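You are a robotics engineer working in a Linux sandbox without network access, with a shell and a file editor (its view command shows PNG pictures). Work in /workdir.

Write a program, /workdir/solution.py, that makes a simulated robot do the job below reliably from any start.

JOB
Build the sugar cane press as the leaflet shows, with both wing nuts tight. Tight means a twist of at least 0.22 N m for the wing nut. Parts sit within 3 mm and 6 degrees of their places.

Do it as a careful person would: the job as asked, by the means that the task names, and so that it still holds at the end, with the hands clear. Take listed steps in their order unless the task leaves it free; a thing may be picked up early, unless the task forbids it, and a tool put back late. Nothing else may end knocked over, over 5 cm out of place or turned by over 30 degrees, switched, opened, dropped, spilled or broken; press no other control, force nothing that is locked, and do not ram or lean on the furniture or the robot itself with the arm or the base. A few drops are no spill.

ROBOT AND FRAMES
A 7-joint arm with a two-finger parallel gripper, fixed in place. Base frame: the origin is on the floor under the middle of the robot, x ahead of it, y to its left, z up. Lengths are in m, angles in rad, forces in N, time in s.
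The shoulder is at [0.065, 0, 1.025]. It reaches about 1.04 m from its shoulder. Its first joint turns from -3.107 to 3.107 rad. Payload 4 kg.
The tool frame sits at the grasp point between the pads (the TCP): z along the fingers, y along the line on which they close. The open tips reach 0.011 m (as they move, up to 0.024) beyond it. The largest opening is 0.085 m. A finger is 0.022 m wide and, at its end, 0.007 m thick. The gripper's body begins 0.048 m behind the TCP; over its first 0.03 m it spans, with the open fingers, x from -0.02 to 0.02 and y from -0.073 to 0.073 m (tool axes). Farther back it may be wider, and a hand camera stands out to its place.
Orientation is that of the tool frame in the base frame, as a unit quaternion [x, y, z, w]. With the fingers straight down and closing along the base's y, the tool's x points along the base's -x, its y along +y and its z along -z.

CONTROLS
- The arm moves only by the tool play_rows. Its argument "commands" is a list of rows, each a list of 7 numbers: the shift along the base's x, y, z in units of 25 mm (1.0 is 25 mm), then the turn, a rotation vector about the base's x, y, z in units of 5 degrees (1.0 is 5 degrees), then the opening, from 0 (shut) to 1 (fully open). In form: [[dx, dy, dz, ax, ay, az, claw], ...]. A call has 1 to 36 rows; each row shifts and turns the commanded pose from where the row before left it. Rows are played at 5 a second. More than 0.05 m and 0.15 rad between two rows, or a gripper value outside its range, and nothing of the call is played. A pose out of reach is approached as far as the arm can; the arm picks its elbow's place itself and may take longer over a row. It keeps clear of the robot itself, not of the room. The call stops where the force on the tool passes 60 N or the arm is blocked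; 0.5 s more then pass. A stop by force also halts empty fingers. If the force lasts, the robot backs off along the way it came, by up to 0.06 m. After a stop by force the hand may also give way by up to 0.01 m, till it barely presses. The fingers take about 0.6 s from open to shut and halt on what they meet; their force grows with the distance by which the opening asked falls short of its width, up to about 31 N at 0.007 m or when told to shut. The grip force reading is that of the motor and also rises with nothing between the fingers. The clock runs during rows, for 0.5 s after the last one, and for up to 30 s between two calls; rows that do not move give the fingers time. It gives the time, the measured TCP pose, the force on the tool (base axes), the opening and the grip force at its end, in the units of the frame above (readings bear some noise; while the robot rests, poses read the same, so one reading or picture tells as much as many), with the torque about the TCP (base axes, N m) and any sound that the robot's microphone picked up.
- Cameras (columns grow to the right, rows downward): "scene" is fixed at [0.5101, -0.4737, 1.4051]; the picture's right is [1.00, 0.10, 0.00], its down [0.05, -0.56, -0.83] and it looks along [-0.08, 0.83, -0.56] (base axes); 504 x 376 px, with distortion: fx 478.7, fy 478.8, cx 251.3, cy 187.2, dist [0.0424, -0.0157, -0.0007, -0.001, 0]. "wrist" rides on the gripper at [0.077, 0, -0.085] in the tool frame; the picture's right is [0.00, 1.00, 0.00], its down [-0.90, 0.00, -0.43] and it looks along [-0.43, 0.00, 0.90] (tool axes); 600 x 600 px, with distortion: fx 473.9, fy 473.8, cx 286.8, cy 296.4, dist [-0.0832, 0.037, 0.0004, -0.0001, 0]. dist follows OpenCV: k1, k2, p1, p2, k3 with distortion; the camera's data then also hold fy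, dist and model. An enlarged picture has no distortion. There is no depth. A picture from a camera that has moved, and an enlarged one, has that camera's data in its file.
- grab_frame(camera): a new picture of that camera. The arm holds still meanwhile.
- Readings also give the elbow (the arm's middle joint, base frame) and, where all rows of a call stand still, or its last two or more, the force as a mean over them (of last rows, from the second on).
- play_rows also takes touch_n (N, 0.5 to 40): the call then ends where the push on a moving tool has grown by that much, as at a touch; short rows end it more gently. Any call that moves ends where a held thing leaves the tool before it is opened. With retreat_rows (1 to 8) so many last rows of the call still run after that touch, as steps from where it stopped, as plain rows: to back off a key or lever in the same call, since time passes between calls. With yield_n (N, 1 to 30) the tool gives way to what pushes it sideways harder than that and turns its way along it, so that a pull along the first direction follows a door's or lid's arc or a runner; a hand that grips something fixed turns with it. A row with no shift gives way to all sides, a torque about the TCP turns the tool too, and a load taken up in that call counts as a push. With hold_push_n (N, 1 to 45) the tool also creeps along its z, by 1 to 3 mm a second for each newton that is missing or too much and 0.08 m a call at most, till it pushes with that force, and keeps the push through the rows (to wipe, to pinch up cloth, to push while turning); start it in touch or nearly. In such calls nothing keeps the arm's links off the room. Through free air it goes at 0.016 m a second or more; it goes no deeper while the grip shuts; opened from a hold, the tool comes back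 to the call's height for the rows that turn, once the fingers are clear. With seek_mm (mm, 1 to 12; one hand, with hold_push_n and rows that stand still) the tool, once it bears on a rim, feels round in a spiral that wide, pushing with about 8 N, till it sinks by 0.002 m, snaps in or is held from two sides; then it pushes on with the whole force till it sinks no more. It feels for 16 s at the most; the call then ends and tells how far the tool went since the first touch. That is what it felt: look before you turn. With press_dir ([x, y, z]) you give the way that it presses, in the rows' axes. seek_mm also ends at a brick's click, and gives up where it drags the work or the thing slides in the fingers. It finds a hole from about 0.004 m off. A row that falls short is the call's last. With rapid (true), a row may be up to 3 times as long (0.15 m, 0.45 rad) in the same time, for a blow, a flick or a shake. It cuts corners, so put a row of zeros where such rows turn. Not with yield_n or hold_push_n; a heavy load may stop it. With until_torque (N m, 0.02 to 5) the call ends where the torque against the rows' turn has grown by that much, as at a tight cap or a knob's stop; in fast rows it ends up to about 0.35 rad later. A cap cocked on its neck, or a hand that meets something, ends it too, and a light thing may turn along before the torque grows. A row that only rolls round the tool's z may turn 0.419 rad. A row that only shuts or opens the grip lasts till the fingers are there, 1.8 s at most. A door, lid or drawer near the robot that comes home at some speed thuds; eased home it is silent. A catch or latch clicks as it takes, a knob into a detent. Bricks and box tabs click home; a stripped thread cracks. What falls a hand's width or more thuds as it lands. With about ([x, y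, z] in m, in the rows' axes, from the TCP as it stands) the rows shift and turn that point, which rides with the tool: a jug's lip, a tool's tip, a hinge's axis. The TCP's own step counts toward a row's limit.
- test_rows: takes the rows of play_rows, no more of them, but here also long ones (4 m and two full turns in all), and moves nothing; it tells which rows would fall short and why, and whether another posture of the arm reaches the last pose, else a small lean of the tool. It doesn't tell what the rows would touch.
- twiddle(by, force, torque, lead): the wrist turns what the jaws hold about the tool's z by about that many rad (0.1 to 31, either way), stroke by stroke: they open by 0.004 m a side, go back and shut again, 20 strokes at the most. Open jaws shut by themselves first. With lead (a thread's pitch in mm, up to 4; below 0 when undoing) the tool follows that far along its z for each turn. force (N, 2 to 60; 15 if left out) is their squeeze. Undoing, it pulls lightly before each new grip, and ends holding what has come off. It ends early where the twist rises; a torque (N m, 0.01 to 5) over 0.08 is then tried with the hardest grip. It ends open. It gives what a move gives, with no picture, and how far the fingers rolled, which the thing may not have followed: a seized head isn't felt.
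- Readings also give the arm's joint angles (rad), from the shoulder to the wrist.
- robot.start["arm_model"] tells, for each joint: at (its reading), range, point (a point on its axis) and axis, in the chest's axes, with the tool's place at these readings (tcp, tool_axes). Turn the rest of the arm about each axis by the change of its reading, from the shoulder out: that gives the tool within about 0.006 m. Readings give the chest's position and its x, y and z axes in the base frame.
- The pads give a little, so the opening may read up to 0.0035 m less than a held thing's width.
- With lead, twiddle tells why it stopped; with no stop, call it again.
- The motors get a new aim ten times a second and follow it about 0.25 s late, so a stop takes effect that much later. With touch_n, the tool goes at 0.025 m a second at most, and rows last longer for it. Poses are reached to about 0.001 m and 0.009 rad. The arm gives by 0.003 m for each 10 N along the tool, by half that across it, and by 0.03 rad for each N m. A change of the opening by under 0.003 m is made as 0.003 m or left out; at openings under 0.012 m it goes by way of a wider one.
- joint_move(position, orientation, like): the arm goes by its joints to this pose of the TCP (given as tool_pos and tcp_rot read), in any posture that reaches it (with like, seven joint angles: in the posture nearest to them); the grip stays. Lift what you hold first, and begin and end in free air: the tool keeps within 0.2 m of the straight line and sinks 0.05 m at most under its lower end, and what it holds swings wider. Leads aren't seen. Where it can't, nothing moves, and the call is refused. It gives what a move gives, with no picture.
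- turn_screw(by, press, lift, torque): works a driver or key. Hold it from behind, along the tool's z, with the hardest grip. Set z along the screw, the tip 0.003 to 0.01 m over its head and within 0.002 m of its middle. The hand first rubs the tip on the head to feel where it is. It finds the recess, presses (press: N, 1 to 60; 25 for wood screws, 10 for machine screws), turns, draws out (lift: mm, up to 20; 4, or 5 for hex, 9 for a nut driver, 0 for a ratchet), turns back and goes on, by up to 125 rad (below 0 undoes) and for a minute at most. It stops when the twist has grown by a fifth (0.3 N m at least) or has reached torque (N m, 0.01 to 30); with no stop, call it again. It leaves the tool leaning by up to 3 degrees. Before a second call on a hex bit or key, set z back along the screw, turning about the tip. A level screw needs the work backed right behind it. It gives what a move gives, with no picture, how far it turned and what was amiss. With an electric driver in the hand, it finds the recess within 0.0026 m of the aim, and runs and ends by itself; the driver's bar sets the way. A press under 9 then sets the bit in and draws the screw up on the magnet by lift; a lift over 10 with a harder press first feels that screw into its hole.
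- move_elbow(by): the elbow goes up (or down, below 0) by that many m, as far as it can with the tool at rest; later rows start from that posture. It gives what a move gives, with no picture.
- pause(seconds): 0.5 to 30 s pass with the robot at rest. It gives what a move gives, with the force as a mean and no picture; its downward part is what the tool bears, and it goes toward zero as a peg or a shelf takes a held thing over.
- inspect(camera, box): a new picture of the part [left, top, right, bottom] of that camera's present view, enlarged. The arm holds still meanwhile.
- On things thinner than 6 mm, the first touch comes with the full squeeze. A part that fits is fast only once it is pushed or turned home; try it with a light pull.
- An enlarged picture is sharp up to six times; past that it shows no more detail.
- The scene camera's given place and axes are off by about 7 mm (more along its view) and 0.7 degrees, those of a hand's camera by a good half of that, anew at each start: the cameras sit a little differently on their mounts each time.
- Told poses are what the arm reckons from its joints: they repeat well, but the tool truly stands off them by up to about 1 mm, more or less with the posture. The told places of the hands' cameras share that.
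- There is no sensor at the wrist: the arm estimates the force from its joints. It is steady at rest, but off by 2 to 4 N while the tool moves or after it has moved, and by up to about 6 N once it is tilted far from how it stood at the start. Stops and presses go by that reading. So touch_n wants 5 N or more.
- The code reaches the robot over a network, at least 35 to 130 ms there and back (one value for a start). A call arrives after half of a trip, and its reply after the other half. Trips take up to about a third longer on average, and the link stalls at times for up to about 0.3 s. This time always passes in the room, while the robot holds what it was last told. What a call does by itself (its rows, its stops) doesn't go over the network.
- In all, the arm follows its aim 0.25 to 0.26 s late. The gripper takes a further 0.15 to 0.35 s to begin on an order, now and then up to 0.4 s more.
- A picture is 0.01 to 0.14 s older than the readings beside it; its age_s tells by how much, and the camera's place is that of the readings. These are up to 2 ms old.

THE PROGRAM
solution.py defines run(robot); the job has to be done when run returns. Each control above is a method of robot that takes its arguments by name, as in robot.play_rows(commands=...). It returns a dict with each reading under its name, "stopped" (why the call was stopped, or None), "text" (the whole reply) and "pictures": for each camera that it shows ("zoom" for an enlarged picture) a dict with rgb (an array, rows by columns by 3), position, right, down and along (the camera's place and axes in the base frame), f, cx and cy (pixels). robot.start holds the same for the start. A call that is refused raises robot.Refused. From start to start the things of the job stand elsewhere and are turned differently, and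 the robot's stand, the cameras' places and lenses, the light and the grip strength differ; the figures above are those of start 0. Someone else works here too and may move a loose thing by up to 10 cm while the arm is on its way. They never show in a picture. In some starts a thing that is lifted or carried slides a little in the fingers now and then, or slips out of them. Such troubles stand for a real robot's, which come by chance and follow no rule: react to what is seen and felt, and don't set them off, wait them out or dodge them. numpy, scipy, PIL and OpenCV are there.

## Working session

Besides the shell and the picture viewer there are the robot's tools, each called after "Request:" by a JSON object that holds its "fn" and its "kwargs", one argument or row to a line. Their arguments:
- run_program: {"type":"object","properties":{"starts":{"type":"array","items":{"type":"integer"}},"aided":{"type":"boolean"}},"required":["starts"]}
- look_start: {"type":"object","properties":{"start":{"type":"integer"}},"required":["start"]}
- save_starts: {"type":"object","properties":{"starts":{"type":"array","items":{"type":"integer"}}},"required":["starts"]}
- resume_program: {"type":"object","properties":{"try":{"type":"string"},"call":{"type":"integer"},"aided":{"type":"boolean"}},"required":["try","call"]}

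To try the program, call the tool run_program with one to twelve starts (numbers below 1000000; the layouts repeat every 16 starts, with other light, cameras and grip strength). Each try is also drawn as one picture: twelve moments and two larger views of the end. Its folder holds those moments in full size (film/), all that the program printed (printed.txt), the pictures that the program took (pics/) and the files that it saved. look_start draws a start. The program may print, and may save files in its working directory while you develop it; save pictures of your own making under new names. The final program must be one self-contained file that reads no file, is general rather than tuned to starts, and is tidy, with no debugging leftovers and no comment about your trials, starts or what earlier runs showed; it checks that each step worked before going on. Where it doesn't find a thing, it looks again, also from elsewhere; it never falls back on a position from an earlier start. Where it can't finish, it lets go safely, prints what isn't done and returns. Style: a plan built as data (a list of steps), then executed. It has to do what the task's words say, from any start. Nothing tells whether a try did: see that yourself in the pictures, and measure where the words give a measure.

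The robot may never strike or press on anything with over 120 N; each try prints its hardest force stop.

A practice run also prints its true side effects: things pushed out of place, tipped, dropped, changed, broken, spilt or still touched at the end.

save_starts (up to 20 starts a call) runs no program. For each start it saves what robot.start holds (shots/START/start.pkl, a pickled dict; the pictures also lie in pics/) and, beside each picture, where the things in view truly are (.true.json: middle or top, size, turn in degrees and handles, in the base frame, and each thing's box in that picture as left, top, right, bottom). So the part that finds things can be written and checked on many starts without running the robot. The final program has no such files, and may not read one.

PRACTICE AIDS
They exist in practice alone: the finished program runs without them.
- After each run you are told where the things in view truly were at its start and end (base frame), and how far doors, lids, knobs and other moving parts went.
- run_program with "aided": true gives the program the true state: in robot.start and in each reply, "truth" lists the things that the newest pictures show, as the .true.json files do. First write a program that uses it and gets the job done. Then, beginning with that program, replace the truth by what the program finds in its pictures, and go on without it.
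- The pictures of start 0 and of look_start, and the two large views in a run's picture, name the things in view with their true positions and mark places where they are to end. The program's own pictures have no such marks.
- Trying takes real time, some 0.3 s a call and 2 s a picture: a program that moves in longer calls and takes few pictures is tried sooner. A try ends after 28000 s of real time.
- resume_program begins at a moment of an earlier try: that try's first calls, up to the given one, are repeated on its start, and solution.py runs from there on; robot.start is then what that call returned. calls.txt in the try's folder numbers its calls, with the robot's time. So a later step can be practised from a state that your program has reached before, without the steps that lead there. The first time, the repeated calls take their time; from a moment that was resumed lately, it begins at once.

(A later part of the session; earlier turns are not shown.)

```bash
cd /workdir; cat src/20_shapes.py src/55_grips.py
```

```text
# ---------------------------------------------------------------- the kit and the hand (mm)
KING, LEFT, RIGHT = (0, 15.55), (-31.11, -15.55), (31.11, -15.55)
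AXLES, STUDS = (KING, LEFT, RIGHT), ((-92, 0), (92, 0))


def gear_outline():
    angles = (np.arange(16)[:, None] * 22.5 + [-7.7, -2.45, 2.45, 7.7]).ravel() * DEG
    return np.tile([19, 24.35, 24.35, 19], 16)[:, None] * np.c_[np.cos(angles), np.sin(angles)]


def plate_outline():
    half = [(106, 15), (52, 15), (52, 34), (-52, 34), (-52, 15), (-106, 15)]
    return half + [(-x, -y) for x, y in half]


def peg(x, y, *profile):
    return Lathe([(0, profile[0][1]), *profile, (0, profile[-1][1])], pose([x, y, 0]))


WING = [(7.1, 2.3), (12, 4), (19, 14), (17.9, 21.6), (12, 21.6), (6.6, 11.9)]
BORES = [circle(10.8, *at) for at in AXLES]
SHAPES = {
    "base": Shape([box(-125, 125, -62, 62, 0, 7.9), Slab(rect(223.4, 111.8), 7.9, 32.4, [rect(131.8, 100)]),
                   Slab(rect(131.8, 100), 7.9, 28.6, BORES), box(-11, 11, -82, -56, 24, 31)]
                  + [peg(*at, (9.5, 32.4), (9.5, 99.2), (3.9, 99.5), (3.9, 124.5), (3, 125.7)) for at in STUDS], 3),
    "bush": Shape([Lathe([(7.3, 0), (9.2, 0), (10.4, 1.2), (10.4, 11.6), (15, 11.6), (15, 19.6), (8.85, 19.6),
                          (7.3, 18.1)])], 1.5, 0),
    "roller": Shape([peg(0, 0, (5.5, 0), (7, 1.5), (7, 18.2), (20.5, 18.2), (20.5, 77.9), (7, 77.9), (7, 98.8)),
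                     Slab(rect(9.4, 9.4), 99.8, 127.7)], 2, 4),
    "plate": Shape([Slab(plate_outline(), 0, 12, BORES + [circle(4.63, *at, 20) for at in STUDS])], 3),
    "nut": Shape([Lathe([(4.3, 0), (8.45, 0), (8.45, 11.9), (4.3, 11.9)])]
                 + [Slab(WING, -1.65, 1.65, frame=pose(R=rz(a) @ rx(np.pi / 2))) for a in (0, np.pi)], 1.2, 2),
    "gear": Shape([Slab(gear_outline(), 0, 12, [rect(10.23, 10.23)])], 1.5, 4),
    "bar": Shape([box(-124, 124, -8.8, 8.8, 20, 30), peg(0, 0, (13, 0), (13, 20))]
                 + [peg(x, 0, (10.9, 30), (10.9, 65), (6, 70)) for x in (-113, 113)], 3, 2),
    "board": Shape([box(-430, 430, -170, 170, -12, 0)], 8, 2),
    "leaflet": Shape([Slab(rect(420, 304, 0, 152), -3, 0, frame=pose(R=rx(61 * DEG))), box(-210, 210, 8, 175, 0, 2)], 8),
    "holders": Shape([Slab(rect(32.4, 192, -200, -20), 0, 20, [circle(7.4, -200, y, 20) for y in (-100, -20, 60)]),
                      box(-86, -74, -131, -99, 0, 20), box(74, 86, -131, -99, 0, 20), box(-74, 74, -99, -91, 0, 8),
                      box(190, 350, 101, 129, 0, 8)], 4),
}


def open_fingers():
    """The pads of the wide open hand and their backs, in the tool frame."""
    half = np.r_[[[11, -26.4]], circle(4.6, 6.4, 6.4, 12)[:4]]
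    return Shape([Slab(np.r_[half, half[::-1] * [-1, 1]], *sorted(side * np.array(layer)), frame=pose(R=rx(np.pi / 2)))
                  for side in (1, -1) for layer in ((42.7, 44.2), (44.2, 49.3))], 1)


def fingertip(gap):
    """How far the tips reach beyond the TCP at this opening."""
    return np.interp(gap, [0.013, 0.030, 0.047, 0.068, 0.085], [0.0243, 0.0237, 0.022, 0.0173, 0.011])


def hand_boxes(gap):
    """The hand in the tool frame, as boxes: four for the fingers, two for their links, then the knuckles and the rest."""
    g, tip = gap / 2 / MM, fingertip(gap) / MM
    right = [(-11, 11, g, g + 7.5, tip - 38, tip), (-8, 8, g + 7.5, g + 14, tip - 40, tip - 7),
             (-14, 14, g, g + 31, tip - 60, tip - 39)]
    pairs = [b for x0, x1, y0, y1, z0, z1 in right for b in ((x0, x1, y0, y1, z0, z1), (x0, x1, -y1, -y0, z0, z1))]
    return pairs + [(-20, 20, -73, 73, -106, tip - 59), (-56, -32, -16, 16, -124, -87), (66, 100, -20, 20, -140, -87),
                    (30, 79, -45, 45, -172, -140), (-42, 42, -42, 42, -350, -106)]


@lru_cache(None)
def hand_shape(gap_mm):
    """What the fingers and the palm hide from the hand camera."""
    fingers = [box(*(np.array(b) + [-1, 1, -0.3, 0.3, -1, 1])) for b in hand_boxes(gap_mm * MM)[:6]]
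    return Shape(fingers + [box(-20, 20, -40, 40, -106, -48)], 50)


@lru_cache(None)
def hand_points(gap_mm, coarse=1):
    """Points on the hand's skin, and the room that each one needs."""
    points, room = [], []
    for n, limits in enumerate(hand_boxes(gap_mm * MM)):
        step = coarse * (4.5 if n < 4 else 9 if n < 6 else 16)
        axes = [np.linspace(a, b, int((b - a) / step) + 2) for a, b in np.reshape(limits, (3, 2))]
        grid = np.stack(np.meshgrid(*axes, indexing="ij"), -1)
        if n == 6:
            grid[..., 1] *= np.interp(limits[5] - grid[..., 2], [0, 30], [31 + gap_mm / 2, 66 + gap_mm / 12]) / 73
        skin = np.ones(grid.shape[:3], bool)
        skin[1:-1, 1:-1, 1:-1] = False
        points.append(grid[skin] * MM)
        room.append(np.full(skin.sum(), 0 if n < 4 else 3 * MM if n < 6 else 7 * MM))
    return np.concatenate(points), np.concatenate(room)


# ---------------------------------------------------------------- choosing grips
class Site(NamedTuple):
    """Where the pads can pinch a part, in mm and degrees."""
    middle: tuple       # midway between the pads
    span: tuple         # from one pad to the other
    length: float       # of the lines of touch, along the part's axis
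    depth: float        # how far the tips should pass the middle
    turns: tuple = ()   # at which it repeats round the axis; none for all round
    cost: float = 0.0


class Rest(NamedTuple):
    """A way in which a part lies on the board, in degrees."""
    tilt: float
    slack: float        # let go this far off it, the part still falls into it
    cost: float = 0.0
    turns: tuple = ()


# A part is fitted by its first site, with the hand along its axis.
SITES = {
    "bush": [Site((0, 0, 15.6), (0, 30, 0), 8, 3), Site((0, 0, 5.5), (0, 20.8, 0), 9, 3, cost=0.5),
             Site((0, 9, 9.8), (0, 0, 19.6), 0, 4, cost=2)],
    "roller": [Site((0, 0, 119), (0, 9.6, 0), 17, 9, (0, 90, 180, 270)), Site((0, 0, 52), (0, 41, 0), 20, 10),
               Site((0, 0, 88), (0, 14, 0), 12, 6, cost=1)],
    "plate": [Site((0, 0, 6), (0, 68, 0), 12, 4, (0, 180))],
    "nut": [Site((0, 0, 17), (37.5, 0, 0), 7, 8.5, (0, 180)), Site((0, 0, 6), (0, 16.9, 0), 10, 3, cost=1),
            Site((0, 6.6, 6), (0, 0, 11.9), 0, 4, cost=0.5), Site((0, 0, 6), (0, 16.9, 11.9), 0, 4, cost=1.5),
            Site((0, 0, 0), (16.9, 0, 0), 0, 2, (0, 180), 2)],
    "gear": [Site((0, 0, 6), (0, 48.1, 0), 12, 3.5, tuple(np.arange(16) * 22.5 + 11.25))],
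    "bar": [Site((0, 0, 25), (0, 18, 0), 10, 4, (0, 180))],
}
RESTS = {"bush": [Rest(0, 16), Rest(70, 20, 4)], "roller": [Rest(0, 0), Rest(90, 0, 5)], "plate": [Rest(0, 0)],
         "nut": [Rest(0, 35), Rest(90, 8, 10, (90, 270))], "gear": [Rest(0, 20)], "bar": [Rest(0, 0)]}
PLAYS = (6 * MM, 4.5 * MM, 3 * MM)
MOST_LEAN = 60 * DEG


class Grip(NamedTuple):
    """The tool's pose in a part's frame, the width between the pads and their play on each side when open."""
    T: np.ndarray
    width: float
    play: float = PLAYS[-1]

    @property
    def opening(self):
        return min(OPEN, self.width + 2 * self.play)


def way_out(T):
    """The direction nearest to straight up in which the open fingers slide off a part."""
    return unit(UP - T[2, 1] * T[:3, 1])


def way_from_under(T):
    """The level shift that draws the lower finger out from under a part; none unless the hand lies on its side."""
    return -unit(T[:3, 2] * [1, 1, 0]) * 0.018 * (abs(T[2, 1]) > 0.45)


def grip_room(arm, bench, part_pose, grip):
    """The room that the hand has in coming to a part, shutting on it and leaving; below zero if it can't."""
    T = part_pose @ grip.T
    room = 0.01 if arm.reaches(T) and arm.reaches(shifted(T, way_out(T) * 0.015)) else -1.0
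    for rise, gap in ((0, grip.opening), (0, grip.width), (0.012, grip.opening), (0.03, grip.opening)):
        if room >= 0:
            room = bench.hand_room(shifted(T, way_out(T) * rise), gap, room)
    return room


def spares(points, gap, play):
    """For each set of points in the tool frame: whether the hand keeps off them as it shuts by that play to that gap."""
    clear, (x, y, z) = True, np.moveaxis(points, -1, 0) / MM
    y = np.abs(y)
    for n, (x0, x1, y0, y1, z0, z1) in enumerate(hand_boxes(gap)):
        if y1 > 0:
            m = 0.8 if n < 4 else 4
            clear &= ~((x > x0 - m) & (x < x1 + m) & (y > y0) & (y < y1 + play / MM) & (z > z0 - m) & (z < z1 + m)).any(-1)
    return clear


def rests(kind, T):
    """With the tool at this pose in a part's frame: the directions that could be up in putting it down, and their costs."""
    back, closing = -T[:3, 2], T[:3, 1]
    for rest in RESTS[kind]:
        for turn in np.array(rest.turns) * DEG if rest.turns else [np.arctan2(back[1], back[0])]:
            for share in (0, 0.5, 1) if rest.slack else (0,):
                up = rz(turn) @ ry(rest.tilt * DEG) @ UP
                up = swing(up, back, share * rest.slack * DEG) @ up
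                if between(up, back) < MOST_LEAN:
                    yield 3 + rest.cost + 1.5 * share ** 2 + (between(up, back) / 0.7) ** 2 + 6 * (up @ closing) ** 2, up


class Pinch:
    """The hand, turned in one way, at a site of a part."""

    def __init__(self, arm, part, site, middle, span, R, fitting):
        self.part, self.site, self.middle, self.span, self.fitting = part, site, middle, span, fitting
        self.width, self.effort = abs(span @ R[:, 1]), np.inf
        spot = apply(part.T, middle)
        T = part.T @ pose(middle + R[:, 2] * (site.depth * MM - fingertip(self.width)), R)
        leant = arm.leaning(T, spot, 0.017)
        self.T = inv(part.T) @ leant
        if arm.reaches(leant):
            q, lean, slope = arm.joints(leant), between(leant[:3, 2], -UP), np.arcsin(abs(leant[2, 1]))
            askew, lever = between(unit(span), R[:, 1]) + 3 * between(T[:3, 2], leant[:3, 2]), norm((spot - part.middle)[:2])
            self.effort = (site.cost + (lean / 0.7) ** 2 + (slope / 0.4) ** 2 + (askew / 0.4) ** 2 + lever / 0.012
                           + 0.08 * abs(q[6] - arm.q[6]) + 0.03 * q[6] ** 2)

    def best_grip(self, arm, bench, up):
        """The best place for the pads, with its cost; up is as in rests, or None for fitting the part."""
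        grid = product((0,), np.arange(-5.6, 0.1, 0.7)) if up is None else product(range(-8, 9, 2), np.arange(-5.6, 10, 0.7))
        shifts = np.array([(aside, 0, deeper) for aside, deeper in grid]) * MM
        touches = [self.middle + self.span * side + UP * self.site.length * MM * along
                   for side in (0.5, -0.5) for along in (-0.4, 0, 0.4)]
        touches = apply(inv(self.T), touches) - shifts[:, None]
        inside = np.minimum(11 * MM - np.abs(touches[..., 0]), fingertip(self.width) - touches[..., 2])
        cover = np.clip(inside / (4 * MM), 0, 1).reshape(-1, 2, 3).mean(2).min(1)
        points, need = hand_points(round(self.width / MM), 4)
        hands, body = apply(self.T, points + shifts[:, None]), self.part.shape.points
        good, drop = cover > 0.4, np.zeros(len(shifts))
        if up is not None:
            drop = np.maximum((body @ up).min() - (hands @ up - need).min(1) + 1.5 * MM, 0)
            good &= drop < 1.5 * MM
        good[good] = spares(apply(inv(self.T), body) - shifts[good, None], self.width + 1.8 * MM, PLAYS[0])
        if good.any():
            room = bench.room(apply(self.part.T, hands[good]), need, 2 * MM)
            costs = (3 * (1 - cover) + norm(shifts, axis=1) / 0.025 + drop / (2 * MM))[good] + 0.8 * (1 - room / (2 * MM))
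            for i in [i for i in np.argsort(costs) if room[i] >= 0][:4]:
                for play in PLAYS:
                    grip = Grip(self.T @ pose(shifts[good][i]), self.width, play)
                    T = self.part.T @ grip.T
                    passed = np.array([apply(inv(shifted(T, way_out(T) * d)), self.part.points) for d in (0.008, 0.018, 0.035)])
                    if grip_room(arm, bench, self.part.T, grip) >= 0 and spares(passed, grip.opening - 3 * MM, 3 * MM).all():
                        return costs[i] + (PLAYS[0] - play) / (6 * MM), grip
        return np.inf, None


def pinches(arm, part):
    """The ways in which the hand might pinch the part as it lies."""
    up = part.T[2, :3]
    for site in SITES[part.kind]:
        turns = np.array(site.turns) * DEG if site.turns else np.arctan2(up[1], up[0]) + np.arange(0, 360, 15) * DEG
        for turn, sign in product(turns, (1, -1) if site.span[2] else (1,)):
            middle, span = rz(turn) @ site.middle * MM, rz(turn) @ site.span * sign * MM
            slope = abs(between(up, unit(span)) - np.pi / 2)
            for skew in np.arange(0, min(slope, 25 * DEG) + 4 * DEG, 8 * DEG) if site.turns or site.span[2] else (0,):
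                y = swing(unit(span), unit(span - up * (up @ span)), skew) @ unit(span)
                x = unit(np.cross(UP if abs(y[2]) < 0.5 else up, y))
                for pitch in np.arange(-180, 180, 7.5) * DEG if slope - skew < 33 * DEG else ():
                    R = np.c_[x, y, np.cross(x, y)] @ ry(pitch)
                    fitting = site is SITES[part.kind][0] and pitch == skew == 0
                    if between(R[:, 2], -up) < MOST_LEAN and (fitting or slope - skew < 18 * DEG):
                        yield Pinch(arm, part, site, middle, span, R, fitting)


def seating(arm, bench, kind, seat, grip):
    """Of the seat's alike turns, the one that suits this grip best; None if none does."""
    folds, options, best = SHAPES[kind].folds or 24, [], (np.inf, None)
    for k in range(folds):
        S = seat @ pose(R=rz(2 * np.pi * k / folds))
        q = arm.joints(S @ grip.T)
        options.append((0.1 * abs(q[6] - arm.q[6]) + 0.1 * q[6] ** 2, k, S))
    for cost, _, S in sorted(options):
        if cost < best[0] - 0.1:
            leant = arm.leaning(S @ grip.T, S[:3, 3], 0.017) @ inv(grip.T)
            room = grip_room(arm, bench, leant, grip._replace(play=PLAYS[-1]))
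            if room >= 0:
                sides = apply(S @ grip.T, [[0, side * (grip.width / 2 + 0.012), 0] for side in (1, -1)])
                best = min(best, (cost + 1 - bench.room(sides, enough=0.015) / 0.015, S), key=lambda option: option[0])
    return best[1]


def free_spots(arm, bench, near):
    """Places on the board, with what each costs: the roomy ones within easy reach first."""
    grid = np.stack(np.meshgrid(np.arange(-0.39, 0.4, 0.02), np.arange(-0.125, 0.13, 0.018), 0), -1).reshape(-1, 3)
    spots = apply(bench.board.T, grid)
    floor, funnel = (np.concatenate([np.c_[circle(r, n=16), np.full(16, z)] for r, z in rings]) for rings in
                     ([(0.02, 0.011), (0.04, 0.011)], [(0.012, 0.032), (0.02, 0.06), (0.04, 0.09), (0.05, 0.13)]))
    room = np.minimum(bench.room(spots[:, None] + funnel), 3 * bench.room(spots[:, None] + floor))
    reach = norm((spots - arm.shoulder)[:, :2], axis=1)
    cost = 2 - room / 0.015 + (np.maximum(np.abs(reach - 0.49) - 0.09, 0) / 0.06) ** 2 + 2 * norm(spots - near, axis=1)
    above = [tool_pose(spot + UP * 0.17 - 0.02 * unit((spot - arm.shoulder) * [1, 1, 0]), 0) for spot in spots]
    cost += np.minimum([norm(arm.within_reach(T) - T) / 0.005 for T in above], 5)
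    cost += sum(1.5 * np.exp(-(norm((spots - place)[:, :2], axis=1) / 0.05) ** 2) for place in bench.awkward)
    return [(cost[i], spots[i]) for i in np.argsort(cost)[:90]]


def resting(arm, bench, kind, grip, up, spots):
    """Where on the board to put down a part held by this grip, with that side up; None if there is no place."""
    body, options, grip = SHAPES[kind].points, [], grip._replace(play=PLAYS[-1])
    points, need = hand_points(round(grip.opening / MM), 4)
    rest = pose([*-(swing(up, UP) @ SHAPES[kind].middle)[:2], -(body @ up).min()], swing(up, UP))
    hand = rest @ grip.T
    points, need = np.r_[points, points + way_from_under(hand) @ hand[:3, :3]], np.r_[need, need]
    for (cost, spot), heading in product(spots, np.arange(0, 360, 20) * DEG):
        P = pose(spot, rz(heading)) @ rest
        if arm.reaches(P @ grip.T):
            q = arm.joints(P @ grip.T)
            radial = abs(P[:2, 2] @ unit((spot - arm.shoulder)[:2]))
            options.append((cost + 0.1 * abs(q[6] - arm.q[6]) + 0.05 * q[6] ** 2 + 0.5 * (q[5] - 1.1) ** 2 + radial, P))
    if not options:
        return None
    costs, poses = map(np.array, zip(*options))
    hands, bodies = apply_each(poses @ grip.T, points), apply_each(poses, body[::len(body) // 100])
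    for raised in (hands, bodies):
        raised[..., 2] = np.maximum(raised[..., 2], bench.top + 0.011)
    room = np.minimum(bench.room(hands, need, 0.01), bench.room(bodies, enough=0.01)) - 3 * MM
    order = [i for i in np.argsort(costs - room / 0.004) if room[i] >= 0]
    return next((poses[i] for i in order[:20] if grip_room(arm, bench, shifted(poses[i], UP * 5 * MM), grip) >= 0), None)


def plan_taking(arm, bench, part, seat):
    """A grip for the part, and the side to turn up in putting it down again (None if it can go to the seat at once)."""
    ways = [(pinch.effort + cost, pinch, up) for pinch in pinches(arm, part) if pinch.effort < np.inf
            for cost, up in [*rests(part.kind, pinch.T), *[(0, None)] * int(pinch.fitting and seat is not None)]]
    queue, placeless = [(way[0], n, None) for n, way in enumerate(ways)], Counter()
    heapify(queue)
    with bench.without(part):
        while queue:
            cost, n, grip = heappop(queue)
            _, pinch, up = ways[n]
            if grip is None:
                extra, grip = pinch.best_grip(arm, bench, up)
                if grip:
                    heappush(queue, (cost + 0.7 * extra, n, grip))
            elif up is None:
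                if seating(arm, bench, part.kind, seat, grip) is not None:
                    return grip, None
            else:
                lean = tuple(np.round(4 * up @ grip.T[:3, :2]))
                if placeless[lean] < 3 and resting(arm, bench, part.kind, grip, up, free_spots(arm, bench, part.middle)) is not None:
                    return grip, up
                placeless[lean] += 1
    return None
```

```bash
cd /workdir; cat src/60_scout.py
```

```text
# ---------------------------------------------------------------- finding things
USUAL_TABLE_HEIGHT = 0.75


def sample(image, pixels):
    """The picture's values at these pixels, zero outside it."""
    flat = np.clip(pixels, -9, 9999).astype(np.float32).reshape(-1, pixels.shape[-2], 2)
    return cv2.remap(image.astype(np.float32), flat, None, cv2.INTER_LINEAR).reshape(pixels.shape[:-1])


def straightened(picture):
    K = np.array([[picture["f"], 0, picture["cx"]], [0, picture["f"], picture["cy"]], [0, 0, 1]])
    return View(dict(picture, rgb=cv2.undistort(picture["rgb"], K, np.array(picture["dist"]))), Camera())


def find_board(views, height=USUAL_TABLE_HEIGHT):
    """The rectangle of the board's size, within reach, that holds the most green; None if it holds little."""
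    cell, best = 0.0065, (0.0, None)
    size = np.round((SHAPES["board"].high - SHAPES["board"].low)[:2] / cell).astype(int)
    line = np.arange(-1.1, 1.1, cell)
    grid = np.stack([*np.meshgrid(line, line), np.full((len(line), len(line)), height)], -1)
    green = np.max([sample(np.isin(v.colours, (GREEN, GREENISH)), v.project(grid)) for v in views], 0)
    for yaw in np.arange(0, 180, 1.0) * DEG:
        share = cv2.blur(sample(green, ((grid @ rz(yaw).T)[..., :2] - line[0]) / cell), tuple(size.tolist()))
        at = np.unravel_index(share.argmax(), share.shape)
        if share[at] > best[0]:
            best = share[at], pose(rz(yaw) @ grid[at], rz(yaw + np.pi * (grid[at][1] < 0)))
    return fit(Thing("board", best[1]), views, (12, 8, 5), sure=RESTING) if best[0] > 0.4 else None


def find_leaflet(board, views):
    """The bright sheet that leans behind the board; None if there is none."""
    sheet = SHAPES["leaflet"].solids[0]
    rim = along_loop(sheet.loops[0], 0.035)[0]
    inward = 0.013 * unit(sheet.loops[0].mean(0) - rim)
    rings = [apply(sheet.frame, np.c_[rim + side * inward, np.zeros(len(rim))]) for side in (1, -1)]
    places = np.stack(np.meshgrid(np.arange(-0.6, 0.6, 0.014), np.arange(0.15, 0.45, 0.012), -BOARD_THICKNESS), -1)
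    places, bright, best = places.reshape(-1, 1, 3), [chroma(v.rgb)[2] for v in views], (0.12, None)
    for yaw in np.arange(-30, 31, 4) * DEG:
        marks = 0
        for view, image in zip(views, bright):
            inner, outer = (view.project(apply(board.T, places + ring @ rz(yaw).T)) for ring in rings)
            step = np.clip(sample(image, inner) - sample(image, outer), -0.2, 0.5)
            marks = marks + (step * view.shows(outer) * sample(view.colours == GREY, inner)).mean(1)
        if marks.max() > best[0]:
            best = marks.max(), board.T @ pose(places[marks.argmax(), 0], rz(yaw))
    return None if best[1] is None else fit(Thing("leaflet", best[1]), views, (16, 10), sure=RESTING)


def find_table_edge(board, views):
    """How far in front of the board's middle the table ends."""
    reach = np.arange(0.185, 0.45, 0.002)
    grid = apply(board.T, np.stack(np.meshgrid(np.linspace(-0.4, 0.4, 40), -reach, -BOARD_THICKNESS), -1)[:, :, 0])
    wood = np.sum([sample(v.colours == WOOD, v.project(grid)).sum(1) for v in views], 0)
    return reach[np.argmax(np.r_[wood[:-1] < 0.5 * wood[:5].max(), True])]


# For each kind: its colours, the main one first, and how it may lie, as (tilts, count of yaws, spins) in degrees.
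COLOURS = {"base": (RED, GREY), "plate": (RED,), "bar": (RED, WOOD), "bush": (BRASS,), "gear": (GREY,),
           "roller": (GREY, GREENISH), "nut": (GREY, GREENISH)}
STEADY_TILTS = {"bush": (0, 68, 90, 180), "roller": (0, 90), "gear": (0, 180), "nut": (0, 90, 125), "bar": (0, 90)}
STANCES = {
    "base": [((0,), 60, (0,))],
    "plate": [((0,), 60, (0,))],
    "bar": [((0, 90), 60, (0,))],
    "bush": [((0, 180), 1, (0,)), ((25, 45, 68, 90, 115, 150), 18, (0,))],
    "roller": [((0,), 1, (0, 30, 60)), ((15, 30, 45, 60, 75, 90, 105), 40, (0,))],
    "gear": [((0,), 1, (0, 6, 11, 17)), ((15, 28, 45, 65), 15, (0, 7.5, 15))],
    "nut": [((0, 180), 1, range(0, 180, 12)), ((25, 50, 72, 90, 110, 130), 24, (0, 22, -22, 55, -55, 90))],
}


@lru_cache(None)
def stances(kind):
    """The rotations in which such a thing is looked for, and the height of its middle in each."""
    shape = SHAPES[kind]
    turns = np.array([rz(2 * np.pi * k / yaws) @ rx(tilt * DEG) @ rz(spin * DEG) for tilts, yaws, spins in STANCES[kind]
                      for tilt in tilts for k in range(yaws) for spin in spins])
    return turns, ((shape.middle - shape.points) @ turns[:, 2].T).max(0)


@lru_cache(None)
def sketch(kind, side):
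    """Some edges that such a thing shows to that side, measured from its middle."""
    shape = SHAPES[kind]
    eye = shape.middle + 0.4 * unit(np.array(side, float))
    p, t = shape.lines(eye)
    shown = np.flatnonzero(~shape.hides(p, eye) & (np.abs((t * unit(p - eye)).sum(1)) < 0.9))
    shown = shown[np.linspace(0, len(shown) - 1, 110).astype(int)]
    return p[shown] - shape.middle, t[shown]


def guesses(view, kind, pixel, ground, count):
    """The poses near that pixel in which the picture's edges look most like such a thing."""
    shape, window, bins = SHAPES[kind], 13, 8
    gx, gy, shrink = view.slopes(shape.radius / 20 / view.pixel_size(view.on_plane(pixel, ground + 0.02)))
    angles = np.arange(bins) * np.pi / bins
    maps = np.array([edge_strength(gx, gy, np.cos(a), np.sin(a))[0] for a in angles])
    tinted = cv2.warpAffine(np.isin(view.colours, COLOURS[kind]).astype(np.float32), np.eye(2, 3) / shrink, gx.shape[1::-1])
    maps = (maps - 0.5 * maps.mean(0) + 0.3) * cv2.dilate(cv2.blur(tinted, (2, 2)), np.ones((3, 3)))
    pad, side = 4 * window, 2 * window + 1
    tiles = np.lib.stride_tricks.sliding_window_view(np.pad(maps, [(0, 0), (pad, pad), (pad, pad)]), (side, side), (1, 2))
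    found = []
    for R, height in zip(*stances(kind)):
        middle = view.on_plane(pixel, ground + height)
        p, t = sketch(kind, tuple(np.round(5 * unit(view.eye - middle) @ R).astype(int)))
        at, normal = view.normals(middle + p @ R.T, t @ R.T)
        x, y = np.clip(np.round(at / shrink).astype(int) + pad - window, 0, np.array(tiles.shape[2:0:-1]) - 1).T
        marks = tiles[np.round(np.arctan2(normal[:, 1], normal[:, 0]) * bins / np.pi).astype(int) % bins, y, x].mean(0)
        shift = (np.array(np.unravel_index(marks.argmax(), marks.shape))[::-1] - window) * shrink
        found.append((marks.max(), pose(view.on_plane(pixel + shift, ground + height) - R @ shape.middle, R)))
    found.sort(key=lambda guess: -guess[0])
    chosen = []
    for _, T in found[:12 * count]:
        if len(chosen) < count and all(norm(rotvec(T @ inv(other))) > 20 * DEG for other in chosen):
            chosen.append(T)
    return chosen


def filling(view, thing, others):
    """How well its colour fills the thing's outline and stays out of a band round it, and the share of it in sight."""
    at = view.project(thing.points)
    cell = thing.shape.radius / 24 / view.pixel_size(thing.middle)
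    grid = np.stack(np.meshgrid(*[np.arange(a - 4 * cell, b + 4 * cell, cell)[:150] for a, b in zip(at.min(0), at.max(0))]), -1)
    pixels, low = grid.reshape(-1, 2), thing.middle[2] - thing.shape.radius
    own = view.covered(pixels, [thing], low).reshape(grid.shape[:2]).astype(np.uint8)
    band = cv2.dilate(own, np.ones((7, 7))) > cv2.dilate(own, np.ones((3, 3)))
    own, band, shown = own.ravel() > 0, band.ravel(), view.shows(pixels)
    blockers = [t for t in [view.hand, *others] if t is not None]
    alike = [t for t in others if COLOURS[thing.kind][0] in COLOURS.get(t.kind, ())]
    seen = own & shown & ~view.covered(pixels, blockers, thing.middle[2])
    band &= shown & ~view.covered(pixels, blockers[:1] + alike, low)
    if not seen.any():
        return 0.0, 0.0
    colour = view.colours[tuple(np.clip(pixels.astype(int)[:, ::-1], 0, np.array(view.colours.shape) - 1).T)]
    spilt = (colour[band] == COLOURS[thing.kind][0]).sum() / max(band.sum(), 1)
    return np.isin(colour[seen], COLOURS[thing.kind]).mean() - 0.6 * spilt, seen.sum() / own.sum()


def likeness(view, thing, others=()):
    """From 0 to 1: how well the picture bears out a fitted thing, by its edges and its colour."""
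    fill, shown = filling(view, thing, others)
    return thing.score * max(fill, 0.01) * min(1, shown / 0.6)


def search(views, kind, pixel, ground, others, also=()):
    """The best pose for such a thing near that pixel of the first view; its merit is 0.3 or more if it is real."""
    r = SHAPES[kind].radius / MM
    sure = FREE if len(views) > 1 else LEVEL if r > 80 else SINGLE_VIEW
    found = [fit(Thing(kind, T), views, (r / 5, r / 10), others, sure)
             for T in [*also, *guesses(views[0], kind, pixel, ground, 7)]]
    found = sorted(found, key=lambda thing: -thing.score)[:3]
    for thing in found:
        fit(thing, views, (min(r / 10, 4), min(r / 16, 2)), others, sure)
        steady = min(abs(tilt_of(thing.T) / DEG - tilt) for tilt in STEADY_TILTS.get(kind, (0,))) < 7
        edge_on = kind == "gear" and abs(unit(views[0].eye - thing.middle) @ thing.T[:3, 2]) < 0.4
        thing.merit = likeness(views[0], thing, others) * (0 if edge_on else 1 if steady else 0.8)
    return max(found, key=lambda thing: thing.merit)


def aimed(arm, point, direction, distance, heading):
    """The tool's pose from which the hand camera sees the point along about that direction."""
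    level, eye = rz(heading) @ DOWN, point - distance * direction
    for _ in range(5):
        R = swing(level @ arm.mount[:3, 2], unit(point - eye)) @ level
        T = arm.within_reach(pose(eye - R @ arm.mount[:3, 3], R))
        eye = (T @ arm.mount)[:3, 3]
    return T


def vantage(arm, bench, point, direction, distance):
    """The handiest pose for looking at the point along that direction, or None."""
    direction, options = unit(np.array(direction, float)), []
    for heading in np.arange(0, 360, 20) * DEG:
        T = aimed(arm, point, direction, distance, heading)
        if arm.reaches(T):
            q, astray = arm.joints(T), norm((T @ arm.mount)[:3, 3] - point + distance * direction)
            options.append((20 * astray + 0.25 * abs(q[6] - arm.q[6]) + 0.1 * q[6] ** 2 + (q[5] - 1.1) ** 2
                            + tilt_of(T @ pose(R=DOWN)) ** 2, T))
    options.sort(key=lambda option: option[0])
    return next((T for _, T in options if bench.hand_room(T, OPEN) > 0.02), None)


def sharpen(thing, views, others):
    """Fits the thing closely in each of the turns in which it looks nearly the same, and keeps the best."""
    r, best = thing.shape.radius / MM, []
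    for turn in LOOKALIKES.get(thing.kind, (0,)):
        best.append(fit(Thing(thing.kind, thing.T @ pose(R=rz(turn * DEG))), views, (min(r / 10, 3), 1.2), others))
    best = max(best, key=lambda option: option.score)
    flip = pose(UP * 2 * thing.shape.middle[2], ry(np.pi)) if thing.kind in ("gear", "plate") and best.T[2, 2] < 0 else pose()
    thing.T, thing.score = best.T @ flip, best.score


REAL, SHARP, CERTAIN = 0.22, 0.32, 0.4
LOOKALIKES = {"gear": (0, 22.5, 45, 67.5), "plate": (0, 180), "base": (0, 180), "roller": (0, 30, 60)}
BASE_FEET = 0.0052
# Where to look for parts: a point on the board and the slant of the line of sight, both in the board's axes.
STATIONS = [((-0.36, 0.03), (0, 0.2)), ((0, 0.03), (0, 0.2)), ((0.36, 0.03), (0, 0.2)), ((0.3, 0.03), (0.5, 0.1)),
            ((0.03, 0.03), (-0.5, 0.15)), ((-0.3, 0.03), (-0.4, 0.1))]
FURTHER_STATIONS = [((x, y), (slant * side, 0.25)) for y, slant in ((-0.16, 0.55), (0.14, 0.3)) for side in (1, -1)
                    for x in (-0.48 * side, -0.22 * side, 0.05 * side, 0.32 * side)]


class Scout:
    """Keeps the bench up to date from the hand camera's pictures."""

    def __init__(self, arm):
        self.arm, self.bench, self.phantoms = arm, None, []

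    @property
    def base(self):
        return self.bench.built[0]

    def go(self, T, load=np.zeros((0, 3))):
        """Takes the hand to a pose, by a new way wherever it falls behind; tells whether it got there.

        With the hand empty, the elbow is righted on the way whenever it has drifted aside.
        """
        arm = self.arm
        for _ in range(5):
            way = route(arm, self.bench, T, load)
            for leg in (way[i:i + 12] for i in range(0, len(way), 12)):
                if arm.follow(*leg):
                    raise Trouble("the hand was stopped on its way")
                behind, by_mast = not arm.is_at(leg[-1]), max(arm.q[0], arm.joints(T)[0]) > MAST[0][1]
                drifted = abs(arm.q[2]) > 0.35 or arm.q[2] > 0.15 and by_mast
                if (drifted or behind) and not len(load) and self.bench.hand_room(arm.T, OPEN, 0.07) > 0.06:
                    arm.jump(arm.T)
                if behind:
                    break
            else:
                return True
        return False

    def visit(self, stations):
        """Goes to each of the stations that can be reached."""
        for at, slant in stations:
            board = self.bench.board.T
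            T = vantage(self.arm, self.bench, apply(board, [*at, 0]), board[:3, :3] @ [*slant, -1], 0.47)
            if T is not None:
                far = abs(wrap(self.arm.joints(T)[0] - self.arm.q[0])) > 0.7 and self.arm.T[2, 3] > self.bench.top + 0.34
                if not (far and self.arm.jump(T)):
                    self.go(T)
                yield

    def find_bench(self):
        """Finds the board and the leaflet roughly, with the scene camera or else with the hand's."""
        arm = self.arm
        T = turned(arm.T, rz(min(MAST[0][0] - arm.joints(arm.T)[0], 0)), arm.shoulder)
        arm.jump(shifted(T, UP * (USUAL_TABLE_HEIGHT + 0.37 - T[2, 3])))
        views = [straightened(arm.robot.start["pictures"]["scene"])]
        board = find_board(views)
        for azimuth in np.array([60, 20, -20, -60]) * DEG if board is None else ():
            if arm.jump(tool_pose(arm.shoulder + rz(azimuth) @ [0.45, 0, 0.2], azimuth + np.pi / 2)):
                views.append(arm.look())
                board = find_board(views[1:])
        if board is None:
            raise Trouble("the board is not in sight")
        self.bench = Bench(board)
        self.bench.fixed += filter(None, [find_leaflet(board, views)])
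        return views[0]

    def circle_base(self):
        """Pictures of the base from five sides."""
        arm, middle = self.arm, self.base.middle
        azimuth = np.arctan2(*(middle - arm.shoulder)[1::-1])
        for heading, pitch, side in ((50, -20, 1), (110, 10, -1), (180, 35, 1), (250, 10, 1), (310, -20, -1)):
            R = rz(azimuth + heading * DEG) @ ry(pitch * DEG) @ DOWN
            T = arm.within_reach(pose(middle + R @ ([0, side * 0.06, 0] - apply(arm.mount, [0, 0, 0.32])), R))
            if self.bench.hand_room(T, OPEN) > 0.01:
                self.go(T)
                yield arm.look(middle, 0.15)

    def get_bearings(self):
        """Finds the base, learns from it how the hand camera sits, and then places the board and the leaflet well."""
        scene, views, arm = self.find_bench(), [], self.arm
        for _ in self.visit(STATIONS + FURTHER_STATIONS):
            if not views:
                arm.camera.balance(arm.look())
            views.append(self.scan((RED,)))
            if self.bench.built and len(views) > 2:
                break
        else:
            raise Trouble("the base is not in sight")
        base = self.base
        round_base = list(self.circle_base())
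        arm.mount = mean_pose(arm.told_mounts)
        calibrate(arm.camera, arm.mount, sight_fingers(arm.mount, views[:4]), base, round_base)
        board = find_board(views, base.T[2, 3] - BASE_FEET) or self.bench.board
        leaflet = find_leaflet(board, views + [scene])
        self.bench = Bench(board)
        self.bench.fixed += filter(None, [leaflet])
        self.bench.built, self.bench.front = [base], find_table_edge(board, views)

    def carry_press(self, T):
        change = T @ inv(self.base.T)
        for thing in self.bench.built:
            thing.T = change @ thing.T

    def track_base(self, view, held=()):
        """Moves the press to where the picture shows it, if that is close by; tells whether it is."""
        seen = fit(Thing("base", self.base.T), [view], (4, 2, 0.8), [*held, *self.bench.around(self.base)], RESTING)
        if seen.score > 0.4:
            self.carry_press(seen.T)
        return seen.score > 0.4

    def refind_base(self, view, held=()):
        """Looks for the press farther from where it stood."""
        was = self.base.T
        found = search([view], "base", view.project(self.base.middle), was[2, 3], list(held))
        self.carry_press(pose([*found.T[:2, 3], was[2, 3]], rz(yaw_of(was) + wrap(yaw_of(found.T) - yaw_of(was), np.pi))))
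        if not self.track_base(view, held):
            self.carry_press(was)

    def watch_base(self, view):
        """Checks that the press still stands where it did, if the picture has it well in sight."""
        base, others = self.base, self.bench.around(self.base)
        if view.shows(view.project(base.points)).mean() > 0.6 and filling(view, base, [])[1] > 0.5:
            seen = fit(Thing("base", base.T), [view], (4, 2), others, RESTING)
            if seen.score < 0.3 or norm(seen.middle - base.middle) > 3 * MM:
                self.refind_base(view)

    def look_down_at(self, point):
        T = vantage(self.arm, self.bench, point, [*(0.2 * unit((point - self.arm.shoulder)[:2])), -1], 0.36)
        if T is not None:
            self.go(T)
            self.scan()

    def survey(self, wanted):
        """Looks over the table, from more places if not all the wanted kinds turn up."""
        for n, _ in enumerate(self.visit(STATIONS + FURTHER_STATIONS)):
            self.scan()
            if n > 1:
                for doubtful in [t for t in self.bench.loose if t.merit < CERTAIN]:
                    with suppress(Trouble):
                        self.study(doubtful)
                if not Counter(wanted) - Counter(t.kind for t in self.bench.loose if t.merit >= CERTAIN):
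                    break

    def close_in(self, thing):
        """Brings the camera to where it has a clear, near view of the thing."""
        arm, options, others = self.arm, [], self.bench.around(thing)
        distance, points = 0.22 + 0.8 * thing.shape.radius, thing.points[::7]
        for azimuth in np.arange(0, 360, 45) * DEG:
            T = vantage(arm, self.bench, thing.middle, rz(azimuth) @ [0.45, 0, -1], distance)
            if T is not None:
                eye = (T @ arm.mount)[:3, 3]
                hidden = np.any([np.zeros(len(points))] + [t.hides(points, eye) for t in others], 0).mean()
                astray, q7 = abs(norm(eye - thing.middle) - distance), arm.joints(T)[6]
                options.append((5 * hidden + 10 * astray + 0.1 * abs(q7 - arm.q[6]) + tilt_of(T @ pose(R=DOWN)), azimuth, T))
        if not options:
            raise Trouble(f"there is no way to look at the {thing.kind}")
        self.go(min(options)[2])

    def look_closely(self, thing):
        """Enlarged pictures of the thing from either side of where the hand is."""
        arm, start, views = self.arm, self.arm.T, []
        for side in (-1, 1):
            shifts = (arm.within_reach(shifted(start, start[:3, 1] * side * d)) for d in (0.075, 0.05, 0.025))
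            self.go(next((T for T in shifts if self.bench.hand_room(T, OPEN) > 0.015), start))
            views.append(arm.look(thing.middle, 1.3 * thing.shape.radius + 0.008))
        return views

    def study(self, part):
        """Finds out exactly how a loose part lies; returns it, or what has been found in its place."""
        bench, middle, kind = self.bench, part.middle, part.kind
        self.close_in(part)
        self.scan()
        part = min((t for t in bench.loose if t.kind == kind), key=lambda t: norm(t.middle - middle), default=None)
        if part is None or norm(part.middle - middle) > 0.03:
            raise Trouble(f"the {kind} is not where it was seen")
        views, others = self.look_closely(part), bench.around(part)
        found = search(views, kind, views[0].project(part.middle), part.points[:, 2].min(), others, [part.T])
        sharpen(found, views, others)
        if found.merit < 0.8 * REAL or found.score < SHARP:
            bench.loose.remove(part)
            self.phantoms.append(middle)
            raise Trouble(f"what looked like a {kind} is none")
        part.T, part.score, part.merit = found.T, found.score, max(found.merit, CERTAIN)
        self.settle(part, part.middle + UP, 2.5 * MM)
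        return part

    def ground_at(self, view, pixel):
        """The height of whatever fixed or built thing lies behind this pixel."""
        ray = view.on_plane(pixel, self.bench.top + np.arange(40, -1, -1)[:, None] * 0.004)
        hit = np.min([t.distance(ray) for t in [self.bench.board] + self.bench.built], 0) < 2 * MM
        return ray[hit.argmax(), 2] if hit.any() else self.bench.top - BOARD_THICKNESS

    def settle(self, thing, eye, most):
        """Slides a thing along the line from the eye till it rests on the board or table, if it is that near to it."""
        points = thing.points
        on_board = self.bench.board.distance(points * [1, 1, 0] + UP * self.bench.board.middle[2]) < -0.5 * MM
        above = (points[:, 2] - self.bench.top + BOARD_THICKNESS * ~on_board).min()
        if -BOARD_THICKNESS - 2 * MM < above < most and thing.shape.radius < 0.08:
            ray = thing.middle - eye
            thing.T = shifted(thing.T, -ray * above / ray[2])

    def unexplained(self, view, colour):
        """Where on the table the picture, at half its size, has that colour and no known thing to account for it."""
        colours, bench = view.colours[::2, ::2], self.bench
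        pixels = 2 * np.stack(np.meshgrid(*map(np.arange, colours.shape[::-1])), -1)
        table = bench.top - BOARD_THICKNESS
        x, y, _ = np.moveaxis(apply(inv(bench.board.T), view.on_plane(pixels, table)), -1, 0)
        mask = (colours == colour) & (np.abs(x) < 0.75) & (y < 0.5) & (y > (4 if colour == GREY else -40) * MM - bench.front)
        if colour == GREY:
            top = cv2.morphologyEx(np.isin(colours, (GREEN, WOOD)).astype(np.uint8), cv2.MORPH_OPEN, np.ones((5, 5)))
            if top.any():
                cv2.fillConvexPoly(top, cv2.convexHull(cv2.findNonZero(top)), 1)
            mask &= cv2.erode(top, np.ones((3, 3))) > 0
        left = mask.astype(np.uint8)
        for things, margin in (([t for t in bench.things if colour in COLOURS.get(t.kind, ())], 3),
                               ([view.hand] + [t for t in bench.fixed if t.kind == "leaflet"], 11)):
            known = np.zeros(mask.shape, np.uint8)
            known[mask] = view.covered(pixels[mask], things, table - MM)
            left[cv2.dilate(known, np.ones((margin, margin))) > 0] = 0
        return left

    def identify(self, view, pixel, kinds):
        """The thing of one of these kinds that lies at this pixel, or None."""
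        ground, found = self.ground_at(view, pixel), []
        for kind in kinds:
            radius = SHAPES[kind].radius
            at = view.on_plane(pixel, ground + min(radius / 2, 0.03))
            close = view if radius > 0.08 else self.arm.look(at, 1.7 * radius)
            others = [t for t in self.bench.things if t is not self.bench.board and norm(t.middle - at) < t.shape.radius + 0.1]
            thing = search([close], kind, close.project(at), ground, others)
            self.settle(thing, close.eye, BOARD_THICKNESS + 2 * MM)
            twins = [t for t in others if t.kind in COLOURS
                     and (t.distance(thing.points).min() < -4 * MM or norm(t.middle - thing.middle) < 0.015)]
            doubted = any(norm(thing.middle - place) < 0.02 for place in self.phantoms)
            if thing.merit > (CERTAIN if doubted else REAL) and not twins:
                found.append(thing)
                if thing.merit > 2 * REAL:
                    break
        return max(found, key=lambda thing: thing.merit, default=None)

    def kinds_for(self, colour, area):
        """What a patch of that colour and area (mm^2) could be, the likeliest first."""
        if colour == RED:
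            known = {t.kind for t in self.bench.things}
            kinds = ("base", "plate") if area > 12000 else ("plate", "bar", "base") if area > 5000 else ("bar", "plate")
            return [kind for kind in kinds if kind not in known and area > 1200]
        if colour == BRASS:
            return ["bush"] if area > 120 else []
        return ["gear", "roller"] if area > 1100 else ["nut", "gear", "roller"] if area > 500 else ["nut"] * int(area > 60)

    def still_there(self, thing):
        view, others = self.arm.look(thing.middle, 1.7 * thing.shape.radius), self.bench.around(thing)
        seen = fit(Thing(thing.kind, thing.T), [view], (4, 2), others, STEADY)
        plain = seen.score * filling(view, seen, others)[0] > 0.7 * REAL or thing.merit >= CERTAIN and seen.score > 0.25
        return plain and norm(seen.middle - thing.middle) < 5 * MM

    def scan(self, colours=(RED, BRASS, GREY)):
        """Forgets loose things that are no longer where they were, and adds those that are new in sight."""
        view, bench = self.arm.look(), self.bench
        if bench.built and len(colours) > 1:
            self.watch_base(view)
        for thing in list(bench.loose):
            if view.shows(view.project(thing.middle)):
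                fill, shown = filling(view, thing, bench.around(thing))
                if shown > (0.7 if thing.merit >= CERTAIN else 0.5) and fill < 0.6 and not self.still_there(thing):
                    bench.loose.remove(thing)
        for colour in colours:
            tried, mask = np.zeros(view.colours[::2, ::2].shape, np.uint8), self.unexplained(view, colour)
            for _ in range(25):
                blobs = cv2.morphologyEx(mask * (1 - tried), cv2.MORPH_OPEN, np.ones((2, 2)))
                blobs = cv2.morphologyEx(blobs, cv2.MORPH_CLOSE, np.ones((3, 3)))
                count, labels, stats, middles = cv2.connectedComponentsWithStats(blobs)
                if count == 1:
                    break
                k = 1 + stats[1:, 4].argmax()
                cell = 2 * view.pixel_size(view.on_plane(2 * middles[k], bench.top)) / MM
                spots = np.argwhere(labels == k)[:, ::-1]
                span = {RED: 150, BRASS: 18, GREY: 35}[colour] / cell
                for _ in range(6):
                    centre = spots[norm(spots - middles[k], axis=1).argmin()]
                    middles[k] = spots[norm(spots - centre, axis=1) < span].mean(0)
                kinds = self.kinds_for(colour, stats[k, 4] * cell ** 2)
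                thing = self.identify(view, 2 * middles[k], kinds)
                if thing:
                    (bench.built if thing.kind == "base" else bench.loose).append(thing)
                    mask = self.unexplained(view, colour)
                else:
                    tried[tuple(spots[norm(spots - middles[k], axis=1) < 1.3 * span].T[::-1])] = 1
        return view
```

```bash
cd /workdir; cat src/70_handler.py
```

```text
# ---------------------------------------------------------------- taking and putting down
class Handler:
    """Takes loose parts, carries them and puts them down."""

    def __init__(self, arm, scout):
        self.arm, self.scout = arm, scout
        self.held, self.width, self.doubts = None, 0.0, []

    @property
    def bench(self):
        return self.scout.bench

    @property
    def load(self):
        """The held part where it is now."""
        return Thing(self.held.kind, self.arm.T @ self.held.T)

    @property
    def grip(self):
        return Grip(inv(self.held.T), self.width)

    def check_hold(self):
        if self.held and abs(self.arm.gap - self.width + 1 * MM) > 4 * MM:
            kind, self.held = self.held.kind, None
            raise Trouble(f"the {kind} is not in the fingers")

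    def move(self, *poses, **options):
        stopped = self.arm.follow(*poses, **options)
        self.check_hold()
        if stopped and "touch_n" not in options:
            raise Trouble("the hand was stopped on its way")

    def travel(self, T):
        try:
            arrived = self.scout.go(T, self.held.points[::3]) if self.held else self.scout.go(T)
        finally:
            self.check_hold()
        if not arrived:
            raise Trouble("the arm does not reach where it has to go")

    def tool_at(self, S, rise):
        """The tool's pose that holds the part that far above pose S."""
        S = shifted(S, UP * rise)
        return self.arm.leaning(S @ self.grip.T, S[:3, 3], 0.0)

    def picture(self, thing):
        return self.arm.look(thing.middle, 1.25 * thing.shape.radius + 0.005)

    def sight_load(self):
        """Sees how the part sits in the fingers: as before, slid down or swung about the pads. Tells whether it has moved."""
        view = self.picture(self.load)
        T, load = self.arm.T, self.load
        pads = apply(T, UP * (fingertip(self.width) - 7 * MM))
        options = [fit(self.load, [view], (2, 1.2, 0.8), sure=HELD)]
        for angle in np.arange(-72, 73, 12) * DEG if norm(load.middle - pads) > 0.02 and load.kind == "roller" else (0,):
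            swung = Thing(load.kind, turned(load.T, rot(T[:3, 1] * angle), pads))
            slips = [turn * np.r_[np.cross(axis, swung.middle - pads), axis] for turn, axis in zip((0.03, 0.15, 0.03), T[:3, :3].T)]
            slips.append(np.r_[way_out(T), 0, 0, 0] * 3 * MM * (load.kind != "bar"))
            options.append(fit(swung, [view], (6, 3, 1.5, 0.8), sure=HELD, slips=slips))
        seen = max(options, key=lambda thing: likeness(view, thing) * (1.4 if thing is options[0] else 1))
        self.held.T = inv(T) @ seen.T
        return norm(seen.points - load.points, axis=1).max() > 8 * MM

    def lift_clear(self):
        """Lifts the held part off whatever of the press reaches into it."""
        load, press = self.load, np.concatenate([t.points for t in self.bench.built])
        flat = apply(inv(load.T), press)[:, :2]
        within = ((flat > load.shape.low[:2]) & (flat < load.shape.high[:2])).all(1)
        rise = press[within, 2].max(initial=0) + 0.008 - load.points[:, 2].min()
        if rise > 0 and tilt_of(load.T) < 20 * DEG:
            self.move(self.tool_at(load.T, rise), step=0.006)

    def pick(self, part, grip):
        arm, bench = self.arm, self.bench
        arm.asked_gap = grip.opening
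        T = part.T @ grip.T
        out = way_out(T)
        self.travel(arm.within_reach(shifted(T, out * 0.035)))
        view = self.picture(part)
        seen = fit(Thing(part.kind, part.T), [view], (4, 2, 1.2), bench.around(part), STEADY)
        ray, weights = unit(seen.middle - view.eye), np.array([1, 1, 36])
        seen.T = shifted(seen.T, -ray * ((seen.middle - part.middle) * weights @ ray) / (ray * weights @ ray))
        if seen.score < 0.5 * part.score or norm(seen.middle - part.middle) > 4 * MM:
            raise Trouble(f"the {part.kind} is not where it was seen")
        pads = apply(T, UP * fingertip(grip.width))
        shift = apply(seen.T @ inv(part.T), pads) - pads
        T, part.T = shifted(T, shift), shifted(part.T, shift)
        self.move(arm.within_reach(shifted(T, out * 0.014)), step=0.012)
        self.move(T, step=0.003, touch_n=8)
        if (arm.T - T)[:3, 3] @ out > 3 * MM:
            raise Trouble(f"the fingers met something beside the {part.kind}")
        bench.loose.remove(part)
        if bench.hand_room(shifted(T, -out * 0.8 * MM), grip.width) < 0:
            growth = (fingertip(grip.width) - fingertip(grip.opening)) * -T[2, 2]
            self.move(shifted(T, -out * (growth + 3 * MM)), step=0.001, touch_n=6)
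            self.move(shifted(arm.T, out * (growth + 0.3 * MM)))
        arm.grip(0)
        centred = shifted(part.T, T[:3, 1] * (T[:3, 1] @ (arm.T - T)[:3, 3]))
        self.held, self.width = Thing(part.kind, inv(arm.T) @ centred), grip.width
        self.check_hold()
        self.move(arm.within_reach(shifted(arm.T, out * 0.012)), step=0.006)
        self.move(arm.within_reach(shifted(arm.T, out * 0.024)), step=0.012)
        lever = norm((part.middle - pads)[:2])
        if lever > 0.025:
            self.move(*column(arm, arm.T, arm.T[2, 3] + 1.6 * lever), step=0.01)
        self.sight_load()
        self.lift_clear()

    def draw_off(self):
        arm = self.arm
        self.move(arm.within_reach(shifted(arm.T, way_out(arm.T) * 0.012)), step=0.006)
        self.move(arm.within_reach(shifted(arm.T, way_out(arm.T) * 0.035)), step=0.018)

    def release(self):
        arm, self.held = self.arm, None
        if way_from_under(arm.T).any():
            arm.grip(self.width + 4 * MM)
            self.move(shifted(arm.T, way_from_under(arm.T) + UP * 1.5 * MM), step=0.002)
        else:
            arm.grip(self.width + 2 * PLAYS[-1])
        self.draw_off()

    def put_down(self, *ups):
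        """Puts the held part on a free place of the board, with the first of these sides up for which there is one."""
        arm, bench, kind = self.arm, self.bench, self.held.kind
        for _ in range(3):
            spots = free_spots(arm, bench, self.load.middle)
            P = next((P for up in ups if (P := resting(arm, bench, kind, self.grip, up, spots)) is not None), None)
            if P is None:
                raise Trouble(f"there is no place to put the {kind} down")
            self.travel(arm.within_reach(shifted(P @ self.grip.T, UP * 0.025)))
            if not self.sight_load():
                break
        self.move(self.tool_at(P, 8 * MM), step=0.01)
        self.move(self.tool_at(P, -3 * MM), step=0.0015, touch_n=6)
        self.release()
        part = Thing(kind, pose([*P[:2, 3], bench.top], rz(yaw_of(P))) if tilt_of(P) < 45 * DEG else P)
        bench.loose.append(part)
        return part

    def set_aside(self):
        """Puts the held part down upright, or else in any way in which it can rest."""
        self.lift_clear()
        self.sight_load()
        self.put_down(*(up for _, up in sorted(rests(self.held.kind, self.grip.T), key=lambda rest: rest[0])),
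                      -self.grip.T[:3, 2])

    def failures_at(self, part):
        return sum(norm(part.middle - place) < 0.02 for place in self.doubts)

    def choose(self, kind):
        """The loose part of this kind that lies on the press, or else the one that looks the easiest to take."""
        def bother(part):
            on_press = part.points[:, 2].min() > self.bench.top + 6 * MM and self.scout.base.distance(part.points).min() < 0.1
            return (2 * self.failures_at(part) + tilt_of(part.T) + norm(part.middle - self.scout.base.middle)
                    + 2 * (part.merit < CERTAIN) - 4 * on_press)
        return min((t for t in self.bench.loose if t.kind == kind), key=bother, default=None)

    def make_room(self, part):
        """Moves a loose part that lies close to this one elsewhere; tells whether there was one that could be moved."""
        gaps = {other: other.distance(part.points).min() for other in self.bench.loose if other is not part}
        for other in sorted(gaps, key=gaps.get):
            if gaps[other] < 0.04 and other in self.bench.loose:
                other = self.scout.study(other)
                self.bench.awkward.append(other.middle)
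                if plan := plan_taking(self.arm, self.bench, other, None):
                    self.pick(other, plan[0])
                    self.put_down(plan[1])
                    return True
        return False

    def fetch(self, kind, seat):
        """Ends holding a part of this kind in a grip that suits the seat, having regripped it as often as need be."""
        part = self.choose(kind)
        if part is None:
            raise Trouble(f"no {kind} is in sight")
        for _ in range(6):
            self.arm.asked_gap = OPEN
            self.doubts.append(part.middle)
            part = self.scout.study(part)
            plan = plan_taking(self.arm, self.bench, part, seat)
            if plan is None:
                if self.failures_at(part) > 1 and self.make_room(part):
                    continue
                raise Trouble(f"there is no way to take the {kind}")
            grip, up = plan
            self.pick(part, grip)
            self.doubts.pop()
            if up is None:
                return
            if tilt_of(part.T) < 10 * DEG:
                self.bench.awkward.append(part.middle)
            part = self.put_down(up)
        raise Trouble(f"the {kind} won't stand upright")
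```

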